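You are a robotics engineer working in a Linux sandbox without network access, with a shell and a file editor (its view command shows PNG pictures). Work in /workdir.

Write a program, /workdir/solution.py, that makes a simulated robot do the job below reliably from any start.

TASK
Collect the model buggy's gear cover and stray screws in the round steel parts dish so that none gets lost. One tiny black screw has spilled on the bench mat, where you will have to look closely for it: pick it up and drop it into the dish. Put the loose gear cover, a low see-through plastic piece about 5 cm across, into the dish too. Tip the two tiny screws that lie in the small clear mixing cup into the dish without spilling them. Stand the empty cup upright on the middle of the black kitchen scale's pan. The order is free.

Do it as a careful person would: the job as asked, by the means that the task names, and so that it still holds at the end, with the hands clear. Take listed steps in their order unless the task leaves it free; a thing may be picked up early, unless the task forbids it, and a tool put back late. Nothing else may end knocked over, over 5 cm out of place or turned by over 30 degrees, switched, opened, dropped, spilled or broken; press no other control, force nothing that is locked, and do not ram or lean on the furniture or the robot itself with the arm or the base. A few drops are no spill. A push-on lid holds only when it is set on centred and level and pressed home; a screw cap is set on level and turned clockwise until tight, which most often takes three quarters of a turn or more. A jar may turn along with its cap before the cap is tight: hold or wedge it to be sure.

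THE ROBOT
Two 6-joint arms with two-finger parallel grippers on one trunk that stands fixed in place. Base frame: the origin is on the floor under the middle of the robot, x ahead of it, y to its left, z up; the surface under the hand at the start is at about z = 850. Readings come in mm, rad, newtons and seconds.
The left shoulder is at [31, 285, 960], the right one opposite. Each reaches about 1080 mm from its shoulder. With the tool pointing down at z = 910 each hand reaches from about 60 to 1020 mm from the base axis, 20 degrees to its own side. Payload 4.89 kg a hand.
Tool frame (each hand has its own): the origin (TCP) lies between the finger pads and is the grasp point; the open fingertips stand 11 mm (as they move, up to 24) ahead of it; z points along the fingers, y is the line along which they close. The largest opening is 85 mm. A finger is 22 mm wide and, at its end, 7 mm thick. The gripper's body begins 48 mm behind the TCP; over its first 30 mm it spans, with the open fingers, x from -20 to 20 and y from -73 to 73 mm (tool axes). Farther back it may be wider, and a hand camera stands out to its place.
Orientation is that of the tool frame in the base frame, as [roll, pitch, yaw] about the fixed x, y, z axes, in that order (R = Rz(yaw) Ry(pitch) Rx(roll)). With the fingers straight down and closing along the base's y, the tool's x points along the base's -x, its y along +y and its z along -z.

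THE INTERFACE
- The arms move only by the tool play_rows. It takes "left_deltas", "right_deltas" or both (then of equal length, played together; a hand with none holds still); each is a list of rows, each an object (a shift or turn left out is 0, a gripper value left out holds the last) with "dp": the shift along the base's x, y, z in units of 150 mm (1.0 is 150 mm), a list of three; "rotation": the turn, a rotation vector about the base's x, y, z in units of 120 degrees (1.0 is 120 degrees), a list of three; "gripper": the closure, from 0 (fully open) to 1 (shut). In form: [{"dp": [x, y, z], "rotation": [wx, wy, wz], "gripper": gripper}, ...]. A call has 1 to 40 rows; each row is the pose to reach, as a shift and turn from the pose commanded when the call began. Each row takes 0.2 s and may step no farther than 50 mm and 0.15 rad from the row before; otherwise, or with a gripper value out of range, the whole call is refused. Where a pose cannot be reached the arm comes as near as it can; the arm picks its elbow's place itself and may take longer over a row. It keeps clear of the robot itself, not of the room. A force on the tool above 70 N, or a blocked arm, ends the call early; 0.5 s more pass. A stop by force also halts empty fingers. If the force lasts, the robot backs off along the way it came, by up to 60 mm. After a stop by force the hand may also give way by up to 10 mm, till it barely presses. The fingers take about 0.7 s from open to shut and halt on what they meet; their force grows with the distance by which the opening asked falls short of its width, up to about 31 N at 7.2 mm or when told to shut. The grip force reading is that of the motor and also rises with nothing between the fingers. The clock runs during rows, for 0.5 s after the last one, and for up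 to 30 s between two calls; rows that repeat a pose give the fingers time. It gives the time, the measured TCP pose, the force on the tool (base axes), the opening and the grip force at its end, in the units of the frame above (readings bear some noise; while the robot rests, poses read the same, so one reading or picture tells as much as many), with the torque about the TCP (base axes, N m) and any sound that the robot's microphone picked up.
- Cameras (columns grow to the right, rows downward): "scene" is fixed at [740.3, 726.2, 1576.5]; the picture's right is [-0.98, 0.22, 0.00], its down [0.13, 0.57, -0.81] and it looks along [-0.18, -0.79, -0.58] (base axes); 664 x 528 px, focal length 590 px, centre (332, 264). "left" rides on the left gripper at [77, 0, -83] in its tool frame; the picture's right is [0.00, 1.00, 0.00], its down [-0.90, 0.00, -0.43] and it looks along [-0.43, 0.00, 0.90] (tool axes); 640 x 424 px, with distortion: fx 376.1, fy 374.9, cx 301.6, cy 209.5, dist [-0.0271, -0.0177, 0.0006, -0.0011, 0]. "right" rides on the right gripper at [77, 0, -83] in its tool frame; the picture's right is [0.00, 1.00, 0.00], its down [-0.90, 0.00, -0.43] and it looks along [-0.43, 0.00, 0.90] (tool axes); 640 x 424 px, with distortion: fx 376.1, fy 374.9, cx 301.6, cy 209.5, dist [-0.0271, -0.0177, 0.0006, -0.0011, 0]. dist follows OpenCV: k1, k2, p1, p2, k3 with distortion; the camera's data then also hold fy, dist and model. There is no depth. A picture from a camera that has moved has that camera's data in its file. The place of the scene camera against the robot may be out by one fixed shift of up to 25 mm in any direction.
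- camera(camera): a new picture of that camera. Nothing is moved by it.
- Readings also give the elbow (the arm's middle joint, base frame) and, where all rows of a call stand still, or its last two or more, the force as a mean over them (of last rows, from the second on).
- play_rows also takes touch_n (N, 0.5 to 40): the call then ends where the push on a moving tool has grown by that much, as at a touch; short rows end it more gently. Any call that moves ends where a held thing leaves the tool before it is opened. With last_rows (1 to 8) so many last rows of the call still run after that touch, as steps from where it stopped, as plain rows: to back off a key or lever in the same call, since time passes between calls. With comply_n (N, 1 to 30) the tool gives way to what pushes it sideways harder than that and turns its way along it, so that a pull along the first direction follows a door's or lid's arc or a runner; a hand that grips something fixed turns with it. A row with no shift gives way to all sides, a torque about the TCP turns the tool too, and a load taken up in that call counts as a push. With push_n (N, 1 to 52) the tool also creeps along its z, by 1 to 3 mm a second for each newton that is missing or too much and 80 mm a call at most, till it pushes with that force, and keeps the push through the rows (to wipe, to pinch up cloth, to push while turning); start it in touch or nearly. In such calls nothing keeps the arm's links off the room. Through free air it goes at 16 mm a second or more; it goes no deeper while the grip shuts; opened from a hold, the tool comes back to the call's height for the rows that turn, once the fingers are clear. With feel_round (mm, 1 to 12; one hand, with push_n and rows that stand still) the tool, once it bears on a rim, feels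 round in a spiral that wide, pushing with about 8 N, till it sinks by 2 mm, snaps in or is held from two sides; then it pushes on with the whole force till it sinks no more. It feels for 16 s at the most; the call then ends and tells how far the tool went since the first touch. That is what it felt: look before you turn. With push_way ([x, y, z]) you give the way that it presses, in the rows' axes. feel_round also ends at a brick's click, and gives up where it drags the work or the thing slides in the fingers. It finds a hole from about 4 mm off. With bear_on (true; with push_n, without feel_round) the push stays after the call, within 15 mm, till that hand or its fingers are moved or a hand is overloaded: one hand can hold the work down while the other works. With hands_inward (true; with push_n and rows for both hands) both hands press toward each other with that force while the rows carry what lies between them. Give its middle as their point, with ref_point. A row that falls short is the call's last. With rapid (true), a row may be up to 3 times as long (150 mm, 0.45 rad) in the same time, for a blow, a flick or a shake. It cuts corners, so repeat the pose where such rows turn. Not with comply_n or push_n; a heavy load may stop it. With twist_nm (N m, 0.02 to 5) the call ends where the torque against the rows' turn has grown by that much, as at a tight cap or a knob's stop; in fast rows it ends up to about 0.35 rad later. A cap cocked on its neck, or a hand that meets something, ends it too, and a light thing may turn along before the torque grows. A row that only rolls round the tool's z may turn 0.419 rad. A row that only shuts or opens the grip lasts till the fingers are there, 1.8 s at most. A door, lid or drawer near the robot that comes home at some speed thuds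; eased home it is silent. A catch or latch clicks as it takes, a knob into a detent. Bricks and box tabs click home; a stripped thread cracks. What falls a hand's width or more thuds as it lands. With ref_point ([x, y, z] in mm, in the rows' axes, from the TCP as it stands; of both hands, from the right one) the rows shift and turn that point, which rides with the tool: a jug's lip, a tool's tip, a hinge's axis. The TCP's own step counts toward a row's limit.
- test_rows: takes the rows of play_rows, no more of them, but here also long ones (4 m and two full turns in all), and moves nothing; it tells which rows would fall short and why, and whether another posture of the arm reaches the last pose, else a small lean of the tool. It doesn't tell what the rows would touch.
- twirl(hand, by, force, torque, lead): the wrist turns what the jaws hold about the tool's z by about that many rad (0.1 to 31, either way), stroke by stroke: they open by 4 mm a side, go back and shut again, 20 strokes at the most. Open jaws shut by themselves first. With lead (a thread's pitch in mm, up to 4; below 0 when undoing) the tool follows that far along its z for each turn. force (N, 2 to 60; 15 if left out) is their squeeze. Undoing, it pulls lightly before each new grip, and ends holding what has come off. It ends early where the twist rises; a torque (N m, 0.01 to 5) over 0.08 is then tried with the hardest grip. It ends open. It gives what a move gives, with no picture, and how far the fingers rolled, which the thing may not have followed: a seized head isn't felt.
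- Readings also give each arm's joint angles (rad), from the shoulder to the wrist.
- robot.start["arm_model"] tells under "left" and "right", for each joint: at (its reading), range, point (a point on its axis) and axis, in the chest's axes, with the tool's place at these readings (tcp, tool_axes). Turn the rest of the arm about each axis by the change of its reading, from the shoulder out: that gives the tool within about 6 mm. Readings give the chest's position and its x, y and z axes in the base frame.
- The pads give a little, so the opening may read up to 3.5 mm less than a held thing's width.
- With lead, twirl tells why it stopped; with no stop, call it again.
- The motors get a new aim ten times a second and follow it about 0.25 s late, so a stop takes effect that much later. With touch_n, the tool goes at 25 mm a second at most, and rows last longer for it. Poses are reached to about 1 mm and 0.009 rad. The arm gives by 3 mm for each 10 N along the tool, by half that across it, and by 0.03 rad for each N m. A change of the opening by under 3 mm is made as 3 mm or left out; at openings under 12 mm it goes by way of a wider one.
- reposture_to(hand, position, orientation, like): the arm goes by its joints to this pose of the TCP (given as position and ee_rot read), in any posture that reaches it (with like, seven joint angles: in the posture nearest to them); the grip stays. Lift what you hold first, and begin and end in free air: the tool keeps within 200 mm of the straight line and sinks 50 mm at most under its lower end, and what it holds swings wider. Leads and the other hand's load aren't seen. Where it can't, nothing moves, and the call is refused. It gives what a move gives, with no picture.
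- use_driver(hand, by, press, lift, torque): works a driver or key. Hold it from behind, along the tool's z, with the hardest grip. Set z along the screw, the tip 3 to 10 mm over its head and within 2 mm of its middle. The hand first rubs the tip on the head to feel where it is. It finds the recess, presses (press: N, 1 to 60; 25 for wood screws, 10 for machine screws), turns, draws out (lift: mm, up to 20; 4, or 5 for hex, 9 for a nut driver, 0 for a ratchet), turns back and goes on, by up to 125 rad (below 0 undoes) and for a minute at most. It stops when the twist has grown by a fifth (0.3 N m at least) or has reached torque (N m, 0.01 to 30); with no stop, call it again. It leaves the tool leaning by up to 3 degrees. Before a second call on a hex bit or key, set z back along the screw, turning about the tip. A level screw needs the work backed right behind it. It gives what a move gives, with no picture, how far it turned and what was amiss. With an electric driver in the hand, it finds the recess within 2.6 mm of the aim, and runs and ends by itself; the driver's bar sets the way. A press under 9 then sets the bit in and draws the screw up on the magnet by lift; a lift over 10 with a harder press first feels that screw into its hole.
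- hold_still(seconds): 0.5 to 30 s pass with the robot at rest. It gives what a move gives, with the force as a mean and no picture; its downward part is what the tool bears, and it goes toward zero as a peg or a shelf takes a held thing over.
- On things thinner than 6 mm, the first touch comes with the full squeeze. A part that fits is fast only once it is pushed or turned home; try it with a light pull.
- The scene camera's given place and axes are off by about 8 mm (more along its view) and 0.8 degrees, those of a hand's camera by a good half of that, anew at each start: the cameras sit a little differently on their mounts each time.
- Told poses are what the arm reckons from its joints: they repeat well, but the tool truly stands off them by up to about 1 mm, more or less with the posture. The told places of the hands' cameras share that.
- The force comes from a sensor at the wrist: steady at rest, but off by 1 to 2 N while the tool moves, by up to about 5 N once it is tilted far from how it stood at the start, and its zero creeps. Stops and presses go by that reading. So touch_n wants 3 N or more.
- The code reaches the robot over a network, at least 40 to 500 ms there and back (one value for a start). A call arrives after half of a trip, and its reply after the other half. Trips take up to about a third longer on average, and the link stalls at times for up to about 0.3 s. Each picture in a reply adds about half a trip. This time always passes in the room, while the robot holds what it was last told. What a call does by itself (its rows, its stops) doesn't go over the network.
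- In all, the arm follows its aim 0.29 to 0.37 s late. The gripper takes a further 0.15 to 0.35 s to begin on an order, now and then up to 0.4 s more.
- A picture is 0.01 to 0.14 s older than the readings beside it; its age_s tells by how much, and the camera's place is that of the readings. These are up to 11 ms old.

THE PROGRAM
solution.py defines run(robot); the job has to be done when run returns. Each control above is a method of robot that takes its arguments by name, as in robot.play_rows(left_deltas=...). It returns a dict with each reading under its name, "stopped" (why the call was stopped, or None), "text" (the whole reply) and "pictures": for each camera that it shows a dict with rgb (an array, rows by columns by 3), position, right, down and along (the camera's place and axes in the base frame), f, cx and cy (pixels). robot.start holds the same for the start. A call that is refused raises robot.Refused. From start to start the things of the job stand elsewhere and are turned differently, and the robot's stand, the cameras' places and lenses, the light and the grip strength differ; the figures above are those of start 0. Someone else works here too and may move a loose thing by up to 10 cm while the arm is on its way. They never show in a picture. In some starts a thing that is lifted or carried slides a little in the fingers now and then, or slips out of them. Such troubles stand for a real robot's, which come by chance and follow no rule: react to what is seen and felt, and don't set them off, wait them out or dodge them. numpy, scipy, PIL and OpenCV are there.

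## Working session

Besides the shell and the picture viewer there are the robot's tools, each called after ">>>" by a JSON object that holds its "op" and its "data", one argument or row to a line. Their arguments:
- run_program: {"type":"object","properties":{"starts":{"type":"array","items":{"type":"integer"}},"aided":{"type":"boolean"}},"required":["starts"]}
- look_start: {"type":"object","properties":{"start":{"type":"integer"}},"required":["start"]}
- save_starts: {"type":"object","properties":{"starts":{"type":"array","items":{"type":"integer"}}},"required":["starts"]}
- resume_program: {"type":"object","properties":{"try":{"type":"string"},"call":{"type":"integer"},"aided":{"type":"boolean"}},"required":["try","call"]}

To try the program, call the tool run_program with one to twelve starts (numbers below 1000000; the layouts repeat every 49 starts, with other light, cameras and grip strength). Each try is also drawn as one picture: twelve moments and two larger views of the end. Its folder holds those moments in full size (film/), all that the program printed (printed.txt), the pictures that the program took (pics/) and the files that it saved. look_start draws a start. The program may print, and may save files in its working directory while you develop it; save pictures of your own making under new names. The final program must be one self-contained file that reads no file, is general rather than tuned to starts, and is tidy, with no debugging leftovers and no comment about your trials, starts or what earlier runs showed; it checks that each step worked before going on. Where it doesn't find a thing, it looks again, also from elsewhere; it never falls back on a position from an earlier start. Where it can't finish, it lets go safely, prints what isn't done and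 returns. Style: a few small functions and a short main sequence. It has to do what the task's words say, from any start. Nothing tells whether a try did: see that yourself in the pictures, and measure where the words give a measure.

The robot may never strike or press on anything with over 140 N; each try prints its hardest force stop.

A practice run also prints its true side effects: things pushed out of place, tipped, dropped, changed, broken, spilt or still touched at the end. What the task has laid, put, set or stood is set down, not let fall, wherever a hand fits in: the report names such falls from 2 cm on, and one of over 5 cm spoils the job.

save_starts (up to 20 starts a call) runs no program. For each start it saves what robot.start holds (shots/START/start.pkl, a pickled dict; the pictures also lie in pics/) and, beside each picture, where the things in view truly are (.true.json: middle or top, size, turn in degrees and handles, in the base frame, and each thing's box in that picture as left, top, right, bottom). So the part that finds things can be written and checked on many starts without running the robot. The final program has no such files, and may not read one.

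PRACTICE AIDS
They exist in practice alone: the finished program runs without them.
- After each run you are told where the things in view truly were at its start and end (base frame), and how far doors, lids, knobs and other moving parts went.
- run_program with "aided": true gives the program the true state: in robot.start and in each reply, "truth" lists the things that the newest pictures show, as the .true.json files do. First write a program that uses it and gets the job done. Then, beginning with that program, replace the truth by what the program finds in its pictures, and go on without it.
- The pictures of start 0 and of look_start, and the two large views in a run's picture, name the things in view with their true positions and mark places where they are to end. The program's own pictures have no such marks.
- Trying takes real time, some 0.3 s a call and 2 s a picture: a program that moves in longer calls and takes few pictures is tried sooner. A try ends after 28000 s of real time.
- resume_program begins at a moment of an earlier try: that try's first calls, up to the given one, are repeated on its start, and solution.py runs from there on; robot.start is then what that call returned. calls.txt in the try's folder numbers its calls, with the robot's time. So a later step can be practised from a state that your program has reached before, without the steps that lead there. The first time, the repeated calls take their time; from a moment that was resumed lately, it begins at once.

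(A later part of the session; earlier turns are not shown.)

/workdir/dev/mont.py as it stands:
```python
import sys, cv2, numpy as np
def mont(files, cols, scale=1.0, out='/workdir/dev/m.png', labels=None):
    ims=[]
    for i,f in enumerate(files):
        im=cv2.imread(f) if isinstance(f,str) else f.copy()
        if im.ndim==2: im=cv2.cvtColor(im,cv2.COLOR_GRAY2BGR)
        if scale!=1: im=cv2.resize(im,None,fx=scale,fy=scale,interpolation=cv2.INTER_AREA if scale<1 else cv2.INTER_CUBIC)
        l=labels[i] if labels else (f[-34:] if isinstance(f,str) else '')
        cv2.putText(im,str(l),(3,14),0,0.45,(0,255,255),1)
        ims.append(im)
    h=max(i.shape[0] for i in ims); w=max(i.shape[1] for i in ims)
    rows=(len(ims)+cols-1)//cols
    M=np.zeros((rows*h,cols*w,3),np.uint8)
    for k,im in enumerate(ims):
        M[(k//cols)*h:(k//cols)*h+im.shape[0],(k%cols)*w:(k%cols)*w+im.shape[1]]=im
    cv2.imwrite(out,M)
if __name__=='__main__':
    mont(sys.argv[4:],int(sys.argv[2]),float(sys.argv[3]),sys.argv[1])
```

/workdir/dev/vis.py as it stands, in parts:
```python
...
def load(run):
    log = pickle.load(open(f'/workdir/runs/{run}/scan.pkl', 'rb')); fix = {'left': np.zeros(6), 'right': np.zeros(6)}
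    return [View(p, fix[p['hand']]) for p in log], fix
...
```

>>> {"op": "run_program", "data": {
  "starts": [20,21,22,23,24,25,26,27,28,29]
}}

```text
start 20: the program ran to its end; ended at 310 s after 156 calls; force stops 0; side effects: none; picture: runs/026_start20/film.png
truly, at the start (base frame, mm): steel parts dish middle [495.0, -356.0, 871.0], turned 81.0 degrees; clear gear cover middle [961.0, -167.0, 858.0], turned 140.0 degrees; mixing cup middle [485.0, -62.0, 878.0], turned -93.0 degrees; kitchen scale pan top [558.0, 190.0, 868.0], turned -90.0 degrees; kitchen scale tare button middle [454.0, 135.0, 869.0], slid to -0.0 (shut 0.0, open 2.0); kitchen scale middle [540.0, 190.0, 859.0], turned -90.0 degrees; battery pack middle [710.0, -310.0, 858.0], turned -102.0 degrees; battery pack middle [715.0, -380.0, 858.0], turned -10.0 degrees
truly, at the end (base frame, mm): steel parts dish middle [495.0, -356.0, 871.0], turned 81.0 degrees; clear gear cover middle [486.0, -342.0, 873.0], turned 124.0 degrees; mixing cup middle [559.0, 190.0, 896.0], turned -83.0 degrees; kitchen scale pan top [558.0, 190.0, 868.0], turned -90.0 degrees
truly, parts that move: kitchen scale tare button slides from 0 (shut) to 2 (open) mm: -0 at the start, -0 to -0 on the way, -0 at the end; steering knuckle turns from -25 (shut) to 25 (open) degrees: -0 at the start, -0 to -0 on the way, -0 at the end; servo tester switch slides from 0 (shut) to 8 (open) mm: 0 at the start, 0 to 0 on the way, 0 at the end; servo tester knob turns from -70 (shut) to 70 (open) degrees: -0 at the start, -0 to -0 on the way, -0 at the end; front suspension arm turns from -2 (shut) to 11 (open) degrees: -0.1 at the start, -0.1 to -0.1 on the way, -0.1 at the end; tie rod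 slides from -7 (shut) to 7 (open) mm: -0 at the start, -0 to -0 on the way, -0 at the end; steering bellcrank turns from -25 (shut) to 25 (open) degrees: -0 at the start, -0 to -0 on the way, -0 at the end; steering bellcrank turns from -25 (shut) to 25 (open) degrees: -0 at the start, -0 to -0 on the way, -0 at the end

start 21: the program ran to its end; ended at 330 s after 155 calls; force stops 0; side effects: none; picture: runs/026_start21/film.png
truly, at the start (base frame, mm): steel parts dish middle [515.0, -337.0, 871.0], turned -16.0 degrees; clear gear cover middle [671.0, 43.0, 858.0], turned 156.0 degrees; mixing cup middle [429.0, 51.0, 878.0], turned 65.0 degrees; kitchen scale pan top [558.0, 190.0, 868.0], turned -90.0 degrees; kitchen scale tare button middle [454.0, 135.0, 869.0], slid to -0.0 (shut 0.0, open 2.0); kitchen scale middle [540.0, 190.0, 859.0], turned -90.0 degrees; battery pack middle [710.0, -310.0, 858.0], turned -102.0 degrees; battery pack middle [715.0, -380.0, 858.0], turned -10.0 degrees; front suspension arm middle [738.0, 137.0, 875.0], turned to -0.1 degrees (shut -2.0, open 11.0); front suspension arm middle [736.0, 214.0, 875.0], turned to -0.1 degrees (shut -2.0, open 11.0); ribbed front wheel middle [740.0, 100.0, 877.0], turned 0.0 degrees; ribbed front wheel middle [738.0, 248.0, 877.0], turned -3.0 degrees
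truly, at the end (base frame, mm): steel parts dish middle [515.0, -337.0, 871.0], turned -16.0 degrees; clear gear cover middle [495.0, -345.0, 874.0], turned 113.0 degrees; mixing cup middle [560.0, 188.0, 896.0], turned 50.0 degrees; kitchen scale pan top [558.0, 190.0, 868.0], turned -90.0 degrees
truly, parts that move: kitchen scale tare button slides from 0 (shut) to 2 (open) mm: -0 at the start, -0 to -0 on the way, -0 at the end; front suspension arm turns from -2 (shut) to 11 (open) degrees: -0.1 at the start, -0.1 to -0.1 on the way, -0.1 at the end; front suspension arm turns from -2 (shut) to 11 (open) degrees: -0.1 at the start, -0.1 to -0.1 on the way, -0.1 at the end; servo tester switch slides from 0 (shut) to 8 (open) mm: 0 at the start, 0 to 0 on the way, 0 at the end; servo tester knob turns from -70 (shut) to 70 (open) degrees: -0 at the start, -0 to -0 on the way, -0 at the end; front suspension arm turns from -2 (shut) to 11 (open) degrees: -0.1 at the start, -0.1 to -0.1 on the way, -0.1 at the end; tie rod slides from -7 (shut) to 7 (open) mm: -0 at the start, -0 to -0 on the way, -0 at the end; steering bellcrank turns from -25 (shut) to 25 (open) degrees: -0 at the start, -0 to -0 on the way, -0 at the end

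start 22: the program ran to its end; ended at 282 s after 155 calls; force stops 0; side effects: none; picture: runs/026_start22/film.png
truly, at the start (base frame, mm): steel parts dish middle [581.0, -156.0, 871.0], turned -103.0 degrees; clear gear cover middle [1032.0, -67.0, 858.0], turned 111.0 degrees; mixing cup middle [488.0, 18.0, 878.0], turned -178.0 degrees; kitchen scale pan top [558.0, 190.0, 868.0], turned -90.0 degrees; kitchen scale tare button middle [454.0, 135.0, 869.0], slid to -0.0 (shut 0.0, open 2.0); kitchen scale middle [540.0, 190.0, 859.0], turned -90.0 degrees; front suspension arm middle [738.0, 137.0, 875.0], turned to -0.1 degrees (shut -2.0, open 11.0); front suspension arm middle [736.0, 214.0, 875.0], turned to -0.1 degrees (shut -2.0, open 11.0); ribbed front wheel middle [740.0, 100.0, 877.0], turned 0.0 degrees
truly, at the end (base frame, mm): steel parts dish middle [581.0, -156.0, 871.0], turned -103.0 degrees; clear gear cover middle [577.0, -145.0, 873.0], turned 127.0 degrees; mixing cup middle [562.0, 189.0, 896.0], turned -174.0 degrees; kitchen scale pan top [558.0, 190.0, 868.0], turned -90.0 degrees
truly, parts that move: kitchen scale tare button slides from 0 (shut) to 2 (open) mm: -0 at the start, -0 to -0 on the way, -0 at the end; front suspension arm turns from -2 (shut) to 11 (open) degrees: -0.1 at the start, -0.1 to -0.1 on the way, -0.1 at the end; front suspension arm turns from -2 (shut) to 11 (open) degrees: -0.1 at the start, -0.1 to -0.1 on the way, -0.1 at the end; steering knuckle turns from -25 (shut) to 25 (open) degrees: -0 at the start, -0 to -0 on the way, -0 at the end; servo tester switch slides from 0 (shut) to 8 (open) mm: 0 at the start, 0 to 0 on the way, 0 at the end; servo tester knob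 turns from -70 (shut) to 70 (open) degrees: -0 at the start, -0 to -0 on the way, -0 at the end; front suspension arm turns from -2 (shut) to 11 (open) degrees: -0.1 at the start, -0.1 to -0.1 on the way, -0.1 at the end; tie rod slides from -7 (shut) to 7 (open) mm: -0 at the start, -0 to -0 on the way, -0 at the end

start 23: the program ran to its end; ended at 365 s after 176 calls; force stops 0; side effects: none; picture: runs/026_start23/film.png
truly, at the start (base frame, mm): steel parts dish middle [533.0, -215.0, 871.0], turned -22.0 degrees; clear gear cover middle [777.0, 47.0, 858.0], turned 63.0 degrees; mixing cup middle [653.0, -54.0, 878.0], turned -24.0 degrees; kitchen scale pan top [608.0, 240.0, 868.0], turned -90.0 degrees; kitchen scale tare button middle [504.0, 185.0, 869.0], slid to -0.0 (shut 0.0, open 2.0); battery pack middle [760.0, -260.0, 858.0], turned -102.0 degrees; battery pack middle [765.0, -330.0, 858.0], turned -10.0 degrees
truly, at the end (base frame, mm): motor screw middle [559.0, -196.0, 866.0], turned -131.0 degrees; steel parts dish middle [533.0, -215.0, 871.0], turned -22.0 degrees; clear gear cover middle [527.0, -203.0, 873.0], turned 77.0 degrees; mixing cup middle [608.0, 240.0, 896.0], turned 14.0 degrees; cover screw middle [537.0, -227.0, 866.0], turned 155.0 degrees; cover screw middle [514.0, -249.0, 865.0], turned -11.0 degrees; kitchen scale pan top [608.0, 240.0, 868.0], turned -90.0 degrees
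truly, parts that move: kitchen scale tare button slides from 0 (shut) to 2 (open) mm: -0 at the start, -0 to -0 on the way, -0 at the end; front suspension arm turns from -2 (shut) to 11 (open) degrees: -0.1 at the start, -0.1 to -0.1 on the way, -0.1 at the end; tie rod slides from -7 (shut) to 7 (open) mm: -0 at the start, -0 to -0 on the way, -0 at the end; servo tester switch slides from 0 (shut) to 8 (open) mm: 0 at the start, 0 to 0 on the way, 0 at the end; steering rack slides from -7 (shut) to 7 (open) mm: -0 at the start, -0 to -0 on the way, -0 at the end; servo tester knob turns from -70 (shut) to 70 (open) degrees: -0 at the start, -0 to -0 on the way, -0 at the end; steering bellcrank turns from -25 (shut) to 25 (open) degrees: -0 at the start, -0 to -0 on the way, -0 at the end; front suspension arm turns from -2 (shut) to 11 (open) degrees: -0.1 at the start, -0.1 to -0.1 on the way, -0.1 at the end
collect_screw: the screw slipped out of the fingers

start 24: the program ran to its end; ended at 353 s after 187 calls; force stops 0; side effects: none; picture: runs/026_start24/film.png
truly, at the start (base frame, mm): steel parts dish middle [606.0, -203.0, 871.0], turned 157.0 degrees; clear gear cover middle [1020.0, -22.0, 858.0], turned -104.0 degrees; mixing cup middle [494.0, 6.0, 878.0], turned 161.0 degrees; kitchen scale pan top [558.0, 140.0, 868.0], turned -90.0 degrees; kitchen scale tare button middle [454.0, 85.0, 869.0], slid to -0.0 (shut 0.0, open 2.0); kitchen scale middle [540.0, 140.0, 859.0], turned -90.0 degrees; battery pack middle [710.0, -360.0, 858.0], turned -102.0 degrees; brushed motor middle [790.0, -270.0, 866.0], turned -90.0 degrees
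truly, at the end (base frame, mm): steel parts dish middle [606.0, -203.0, 871.0], turned 157.0 degrees; clear gear cover middle [593.0, -197.0, 873.0], turned -113.0 degrees; mixing cup middle [562.0, 144.0, 896.0], turned 127.0 degrees; kitchen scale pan top [558.0, 140.0, 868.0], turned -90.0 degrees
truly, parts that move: kitchen scale tare button slides from 0 (shut) to 2 (open) mm: -0 at the start, -0 to -0 on the way, -0 at the end; servo tester switch slides from 0 (shut) to 8 (open) mm: 0 at the start, 0 to 0 on the way, 0 at the end; servo tester knob turns from -70 (shut) to 70 (open) degrees: -0 at the start, -0 to -0 on the way, -0 at the end; steering knuckle turns from -25 (shut) to 25 (open) degrees: -0 at the start, -0 to -0 on the way, -0 at the end; front suspension arm turns from -2 (shut) to 11 (open) degrees: -0.1 at the start, -0.1 to -0.1 on the way, -0.1 at the end; tie rod slides from -7 (shut) to 7 (open) mm: -0 at the start, -0 to -0 on the way, -0 at the end; steering bellcrank turns from -25 (shut) to 25 (open) degrees: -0 at the start, -0 to -0 on the way, -0 at the end; steering rack slides from -7 (shut) to 7 (open) mm: -0 at the start, -0 to -0 on the way, -0 at the end
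collect_screw: the screw slipped out of the fingers
collect_screw: the fingers have no sound hold of the screw
collect_screw: the screw slipped out of the fingers

start 25: the program ran to its end; ended at 453 s after 199 calls; force stops 0; side effects: none; picture: runs/026_start25/film.png
truly, at the start (base frame, mm): steel parts dish middle [527.0, -226.0, 871.0], turned 168.0 degrees; clear gear cover middle [968.0, -163.0, 858.0], turned -145.0 degrees; mixing cup middle [663.0, 37.0, 878.0], turned 64.0 degrees; kitchen scale pan top [608.0, 190.0, 868.0], turned -90.0 degrees; kitchen scale tare button middle [504.0, 135.0, 869.0], slid to -0.0 (shut 0.0, open 2.0); kitchen scale middle [590.0, 190.0, 859.0], turned -90.0 degrees
truly, at the end (base frame, mm): steel parts dish middle [527.0, -226.0, 871.0], turned 168.0 degrees; clear gear cover middle [510.0, -223.0, 873.0], turned -172.0 degrees; mixing cup middle [607.0, 189.0, 896.0], turned 72.0 degrees; kitchen scale pan top [608.0, 190.0, 868.0], turned -90.0 degrees
truly, parts that move: kitchen scale tare button slides from 0 (shut) to 2 (open) mm: -0 at the start, -0 to -0 on the way, -0 at the end; servo tester switch slides from 0 (shut) to 8 (open) mm: 0 at the start, 0 to 0 on the way, 0 at the end; servo tester knob turns from -70 (shut) to 70 (open) degrees: -0 at the start, -0 to -0 on the way, -0 at the end; front suspension arm turns from -2 (shut) to 11 (open) degrees: -0.1 at the start, -0.1 to -0.1 on the way, -0.1 at the end; tie rod slides from -7 (shut) to 7 (open) mm: -0 at the start, -0 to -0 on the way, -0 at the end; steering bellcrank turns from -25 (shut) to 25 (open) degrees: -0 at the start, -0 to -0 on the way, -0 at the end; front suspension arm turns from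 -2 (shut) to 11 (open) degrees: -0.1 at the start, -0.1 to -0.1 on the way, -0.1 at the end; steering bellcrank turns from -25 (shut) to 25 (open) degrees: -0 at the start, -0 to -0 on the way, -0 at the end
empty_cup: the cup does not stand empty on the middle of the pan

start 26: the program ran to its end; ended at 319 s after 157 calls; force stops 0; side effects: none; picture: runs/026_start26/film.png
truly, at the start (base frame, mm): steel parts dish middle [483.0, -249.0, 871.0], turned -107.0 degrees; clear gear cover middle [929.0, 62.0, 858.0], turned -65.0 degrees; mixing cup middle [582.0, -5.0, 878.0], turned 13.0 degrees; kitchen scale pan top [508.0, 240.0, 868.0], turned -90.0 degrees; kitchen scale tare button middle [404.0, 185.0, 869.0], slid to -0.0 (shut 0.0, open 2.0); kitchen scale middle [490.0, 240.0, 859.0], turned -90.0 degrees; battery pack middle [660.0, -260.0, 858.0], turned -102.0 degrees; wheel nut middle [690.0, 141.0, 877.0], turned 0.0 degrees; ribbed front wheel middle [690.0, 150.0, 877.0], turned 0.0 degrees; front suspension arm middle [688.0, 187.0, 875.0], turned to -0.1 degrees (shut -2.0, open 11.0); battery pack middle [665.0, -330.0, 858.0], turned -10.0 degrees; front suspension arm middle [686.0, 264.0, 875.0], turned to -0.1 degrees (shut -2.0, open 11.0); steering bellcrank middle [715.0, 216.0, 872.0], turned to -0.0 degrees (shut -25.0, open 25.0); drag link middle [729.0, 207.0, 879.0], slid to -0.0 (shut -6.0, open 6.0); battery pack middle [730.0, -300.0, 858.0], turned -82.0 degrees; steering bellcrank middle [714.0, 236.0, 872.0], turned to -0.0 degrees (shut -25.0, open 25.0)
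truly, at the end (base frame, mm): motor screw middle [514.0, -238.0, 866.0], turned 20.0 degrees; steel parts dish middle [483.0, -249.0, 871.0], turned -107.0 degrees; clear gear cover middle [474.0, -248.0, 872.0], turned -101.0 degrees; mixing cup middle [510.0, 241.0, 896.0], turned 31.0 degrees; cover screw middle [469.0, -282.0, 865.0], turned -38.0 degrees; cover screw middle [499.0, -264.0, 865.0], turned 35.0 degrees; kitchen scale pan top [508.0, 240.0, 868.0], turned -90.0 degrees
truly, parts that move: kitchen scale tare button slides from 0 (shut) to 2 (open) mm: -0 at the start, -0 to -0 on the way, -0 at the end; front suspension arm turns from -2 (shut) to 11 (open) degrees: -0.1 at the start, -0.1 to -0.1 on the way, -0.1 at the end; front suspension arm turns from -2 (shut) to 11 (open) degrees: -0.1 at the start, -0.1 to -0.1 on the way, -0.1 at the end; steering bellcrank turns from -25 (shut) to 25 (open) degrees: -0 at the start, -0 to -0 on the way, -0 at the end; drag link slides from -6 (shut) to 6 (open) mm: -0 at the start, -0 to -0 on the way, -0 at the end; steering bellcrank turns from -25 (shut) to 25 (open) degrees: -0 at the start, -0 to -0 on the way, -0 at the end; servo tester switch slides from 0 (shut) to 8 (open) mm: 0 at the start, 0 to 0 on the way, 0 at the end; servo tester knob turns from -70 (shut) to 70 (open) degrees: -0 at the start, -0 to -0 on the way, -0 at the end

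start 27: the program ran to its end; ended at 427 s after 207 calls; force stops 0; side effects: none; picture: runs/026_start27/film.png
truly, at the start (base frame, mm): steel parts dish middle [563.0, -439.0, 871.0], turned 25.0 degrees; clear gear cover middle [777.0, -57.0, 858.0], turned -36.0 degrees; mixing cup middle [507.0, -43.0, 878.0], turned 30.0 degrees; kitchen scale pan top [608.0, 140.0, 868.0], turned -90.0 degrees; kitchen scale tare button middle [504.0, 85.0, 869.0], slid to -0.0 (shut 0.0, open 2.0)
truly, at the end (base frame, mm): steel parts dish middle [563.0, -439.0, 871.0], turned 25.0 degrees; clear gear cover middle [549.0, -432.0, 873.0], turned -54.0 degrees; mixing cup middle [608.0, 142.0, 896.0], turned 40.0 degrees; kitchen scale pan top [608.0, 140.0, 868.0], turned -90.0 degrees
truly, parts that move: kitchen scale tare button slides from 0 (shut) to 2 (open) mm: -0 at the start, -0 to -0 on the way, -0 at the end; servo tester switch slides from 0 (shut) to 8 (open) mm: 0 at the start, 0 to 0 on the way, 0 at the end; servo tester knob turns from -70 (shut) to 70 (open) degrees: -0 at the start, -0 to -0 on the way, -0 at the end; steering knuckle turns from -25 (shut) to 25 (open) degrees: -0 at the start, -0 to -0 on the way, -0 at the end; front suspension arm turns from -2 (shut) to 11 (open) degrees: -0.1 at the start, -0.1 to -0.1 on the way, -0.1 at the end; tie rod slides from -7 (shut) to 7 (open) mm: -0 at the start, -0 to -0 on the way, -0 at the end; pit stand turntable turns from 0 (shut) to 360 (open) degrees: 30 at the start, 30 to 30 on the way, 30 at the end; steering bellcrank turns from -25 (shut) to 25 (open) degrees: -0 at the start, -0 to -0 on the way, -0 at the end
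collect_screw: the fingers have no sound hold of the screw
collect_screw: the fingers have no sound hold of the screw
collect_screw: the screw slipped out of the fingers

start 28: the program ran to its end; ended at 419 s after 186 calls; force stops 0; side effects: none; picture: runs/026_start28/film.png
truly, at the start (base frame, mm): steel parts dish middle [452.0, -401.0, 871.0], turned 3.0 degrees; clear gear cover middle [780.0, -163.0, 858.0], turned -105.0 degrees; mixing cup middle [491.0, -54.0, 878.0], turned -48.0 degrees; kitchen scale pan top [508.0, 190.0, 868.0], turned -90.0 degrees; battery pack middle [660.0, -310.0, 858.0], turned -102.0 degrees; battery pack middle [665.0, -380.0, 858.0], turned -10.0 degrees; kitchen scale tare button middle [404.0, 135.0, 869.0], slid to -0.0 (shut 0.0, open 2.0); battery pack middle [730.0, -350.0, 858.0], turned -82.0 degrees; brushed motor middle [740.0, -220.0, 866.0], turned -90.0 degrees; brushed motor middle [755.0, -275.0, 866.0], turned -90.0 degrees; kitchen scale middle [490.0, 190.0, 859.0], turned -90.0 degrees
truly, at the end (base frame, mm): steel parts dish middle [452.0, -401.0, 871.0], turned 3.0 degrees; clear gear cover middle [443.0, -391.0, 873.0], turned 159.0 degrees; mixing cup middle [509.0, 188.0, 896.0], turned -34.0 degrees; kitchen scale pan top [508.0, 190.0, 868.0], turned -90.0 degrees
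truly, parts that move: kitchen scale tare button slides from 0 (shut) to 2 (open) mm: -0 at the start, -0 to -0 on the way, -0 at the end; servo tester switch slides from 0 (shut) to 8 (open) mm: 0 at the start, 0 to 0 on the way, 0 at the end; front suspension arm turns from -2 (shut) to 11 (open) degrees: -0.1 at the start, -0.1 to -0.1 on the way, -0.1 at the end; servo tester knob turns from -70 (shut) to 70 (open) degrees: -0 at the start, -0 to -0 on the way, -0 at the end; tie rod slides from -7 (shut) to 7 (open) mm: -0 at the start, -0 to -0 on the way, -0 at the end; steering bellcrank turns from -25 (shut) to 25 (open) degrees: -0 at the start, -0 to -0 on the way, -0 at the end; steering bellcrank turns from -25 (shut) to 25 (open) degrees: -0 at the start, -0 to -0 on the way, -0 at the end; drag link slides from -6 (shut) to 6 (open) mm: -0 at the start, -0 to -0 on the way, -0 at the end
collect_screw: the fingers have no sound hold of the screw
collect_screw: the fingers have no sound hold of the screw

start 29: the program ran to its end; ended at 366 s after 156 calls; force stops 0; side effects: none; picture: runs/026_start29/film.png
truly, at the start (base frame, mm): steel parts dish middle [531.0, -290.0, 871.0], turned 107.0 degrees; clear gear cover middle [1008.0, -127.0, 858.0], turned 155.0 degrees; mixing cup middle [623.0, -2.0, 878.0], turned -105.0 degrees; kitchen scale pan top [558.0, 190.0, 868.0], turned -90.0 degrees; kitchen scale tare button middle [454.0, 135.0, 869.0], slid to -0.0 (shut 0.0, open 2.0); kitchen scale middle [540.0, 190.0, 859.0], turned -90.0 degrees; battery pack middle [710.0, -310.0, 858.0], turned -102.0 degrees; battery pack middle [715.0, -380.0, 858.0], turned -10.0 degrees; front suspension arm middle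 [738.0, 137.0, 875.0], turned to -0.1 degrees (shut -2.0, open 11.0); steering knuckle middle [740.0, 109.0, 877.0], turned to -0.0 degrees (shut -25.0, open 25.0); ribbed front wheel middle [740.0, 100.0, 877.0], turned 0.0 degrees; front suspension arm middle [736.0, 214.0, 875.0], turned to -0.1 degrees (shut -2.0, open 11.0); brushed motor middle [790.0, -220.0, 866.0], turned -90.0 degrees; tie rod middle [755.0, 132.0, 877.0], slid to -0.0 (shut -7.0, open 7.0); ribbed front wheel middle [738.0, 248.0, 877.0], turned -3.0 degrees; steering rack middle [753.0, 176.0, 870.0], slid to -0.0 (shut -7.0, open 7.0)
truly, at the end (base frame, mm): steel parts dish middle [531.0, -290.0, 871.0], turned 107.0 degrees; clear gear cover middle [521.0, -284.0, 872.0], turned 155.0 degrees; mixing cup middle [557.0, 190.0, 896.0], turned -91.0 degrees; kitchen scale pan top [558.0, 190.0, 868.0], turned -90.0 degrees
truly, parts that move: kitchen scale tare button slides from 0 (shut) to 2 (open) mm: -0 at the start, -0 to -0 on the way, -0 at the end; front suspension arm turns from -2 (shut) to 11 (open) degrees: -0.1 at the start, -0.1 to -0.1 on the way, -0.1 at the end; steering knuckle turns from -25 (shut) to 25 (open) degrees: -0 at the start, -0 to -0 on the way, -0 at the end; front suspension arm turns from -2 (shut) to 11 (open) degrees: -0.1 at the start, -0.1 to -0.1 on the way, -0.1 at the end; tie rod slides from -7 (shut) to 7 (open) mm: -0 at the start, -0 to -0 on the way, -0 at the end; steering rack slides from -7 (shut) to 7 (open) mm: -0 at the start, -0 to -0 on the way, -0 at the end; servo tester switch slides from 0 (shut) to 8 (open) mm: 0 at the start, 0 to 0 on the way, 0 at the end; servo tester knob turns from -70 (shut) to 70 (open) degrees: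 -0 at the start, -0 to -0 on the way, -0 at the end
```

```bash
cd /workdir/dev; python3 endview.py 026 20:495,-356 21:515,-337 22:581,-156 23:533,-215 24:606,-203 25:527,-226 26:483,-249 27:563,-439 28:452,-401 29:531,-290
```

```text
(no output)
```

View /workdir/dev/m.png

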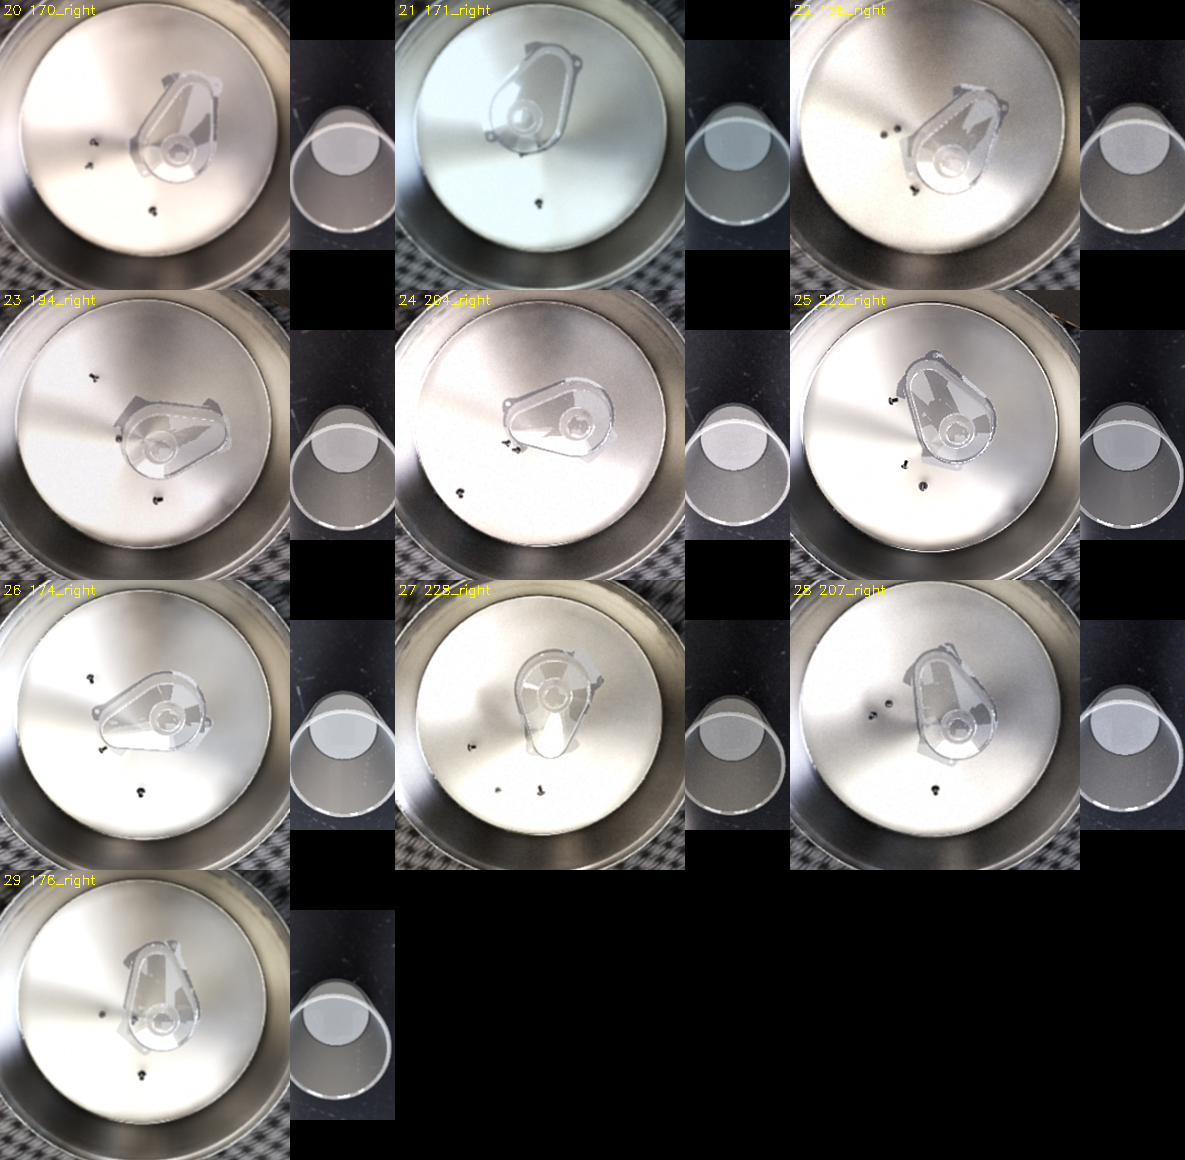

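```bash
cd /workdir/dev; cat > endzoom.py <<'E'
import sys,glob,json,cv2,numpy as np
sys.path.insert(0,'/workdir/dev')
from mont import mont
run=sys.argv[1]; ims=[]; lab=[]
for a in sys.argv[2:]:
    s,xy=a.split(':'); d=np.array([*map(float,xy.split(',')),864]); got=[]
    for f in sorted(f for f in glob.glob(f'/workdir/runs/{run}_start{s}/pics/*.json') if 'scene' not in f and 'true' not in f):
        c=json.load(open(f)); A=np.array([c['right'],c['down'],c['along']]); q=A@(d-c['position'])
        u,v=q[0]/q[2]*c['f']+c['cx'],q[1]/q[2]*c['f']+c['cy']; R=66*c['f']/q[2]; size=400
        if q[2]<50 or q[2]>300 or abs(u-c['cx'])>70 or not 60<v<260: continue
        k=size/(2*R); got.append((cv2.warpAffine(cv2.imread(f[:-4]+'png'),np.array([[k,0,size/2-k*u],[0,k,size/2-k*v]]),(size,size),flags=cv2.INTER_CUBIC),f'{s} {f[-14:-5]}'))
    for im,l in got[-3:]: ims.append(im); lab.append(l)
mont(ims,3,1.0,labels=lab)
E
python3 endzoom.py 026 21:515,-337 29:531,-290
```

```text
(no output)
```

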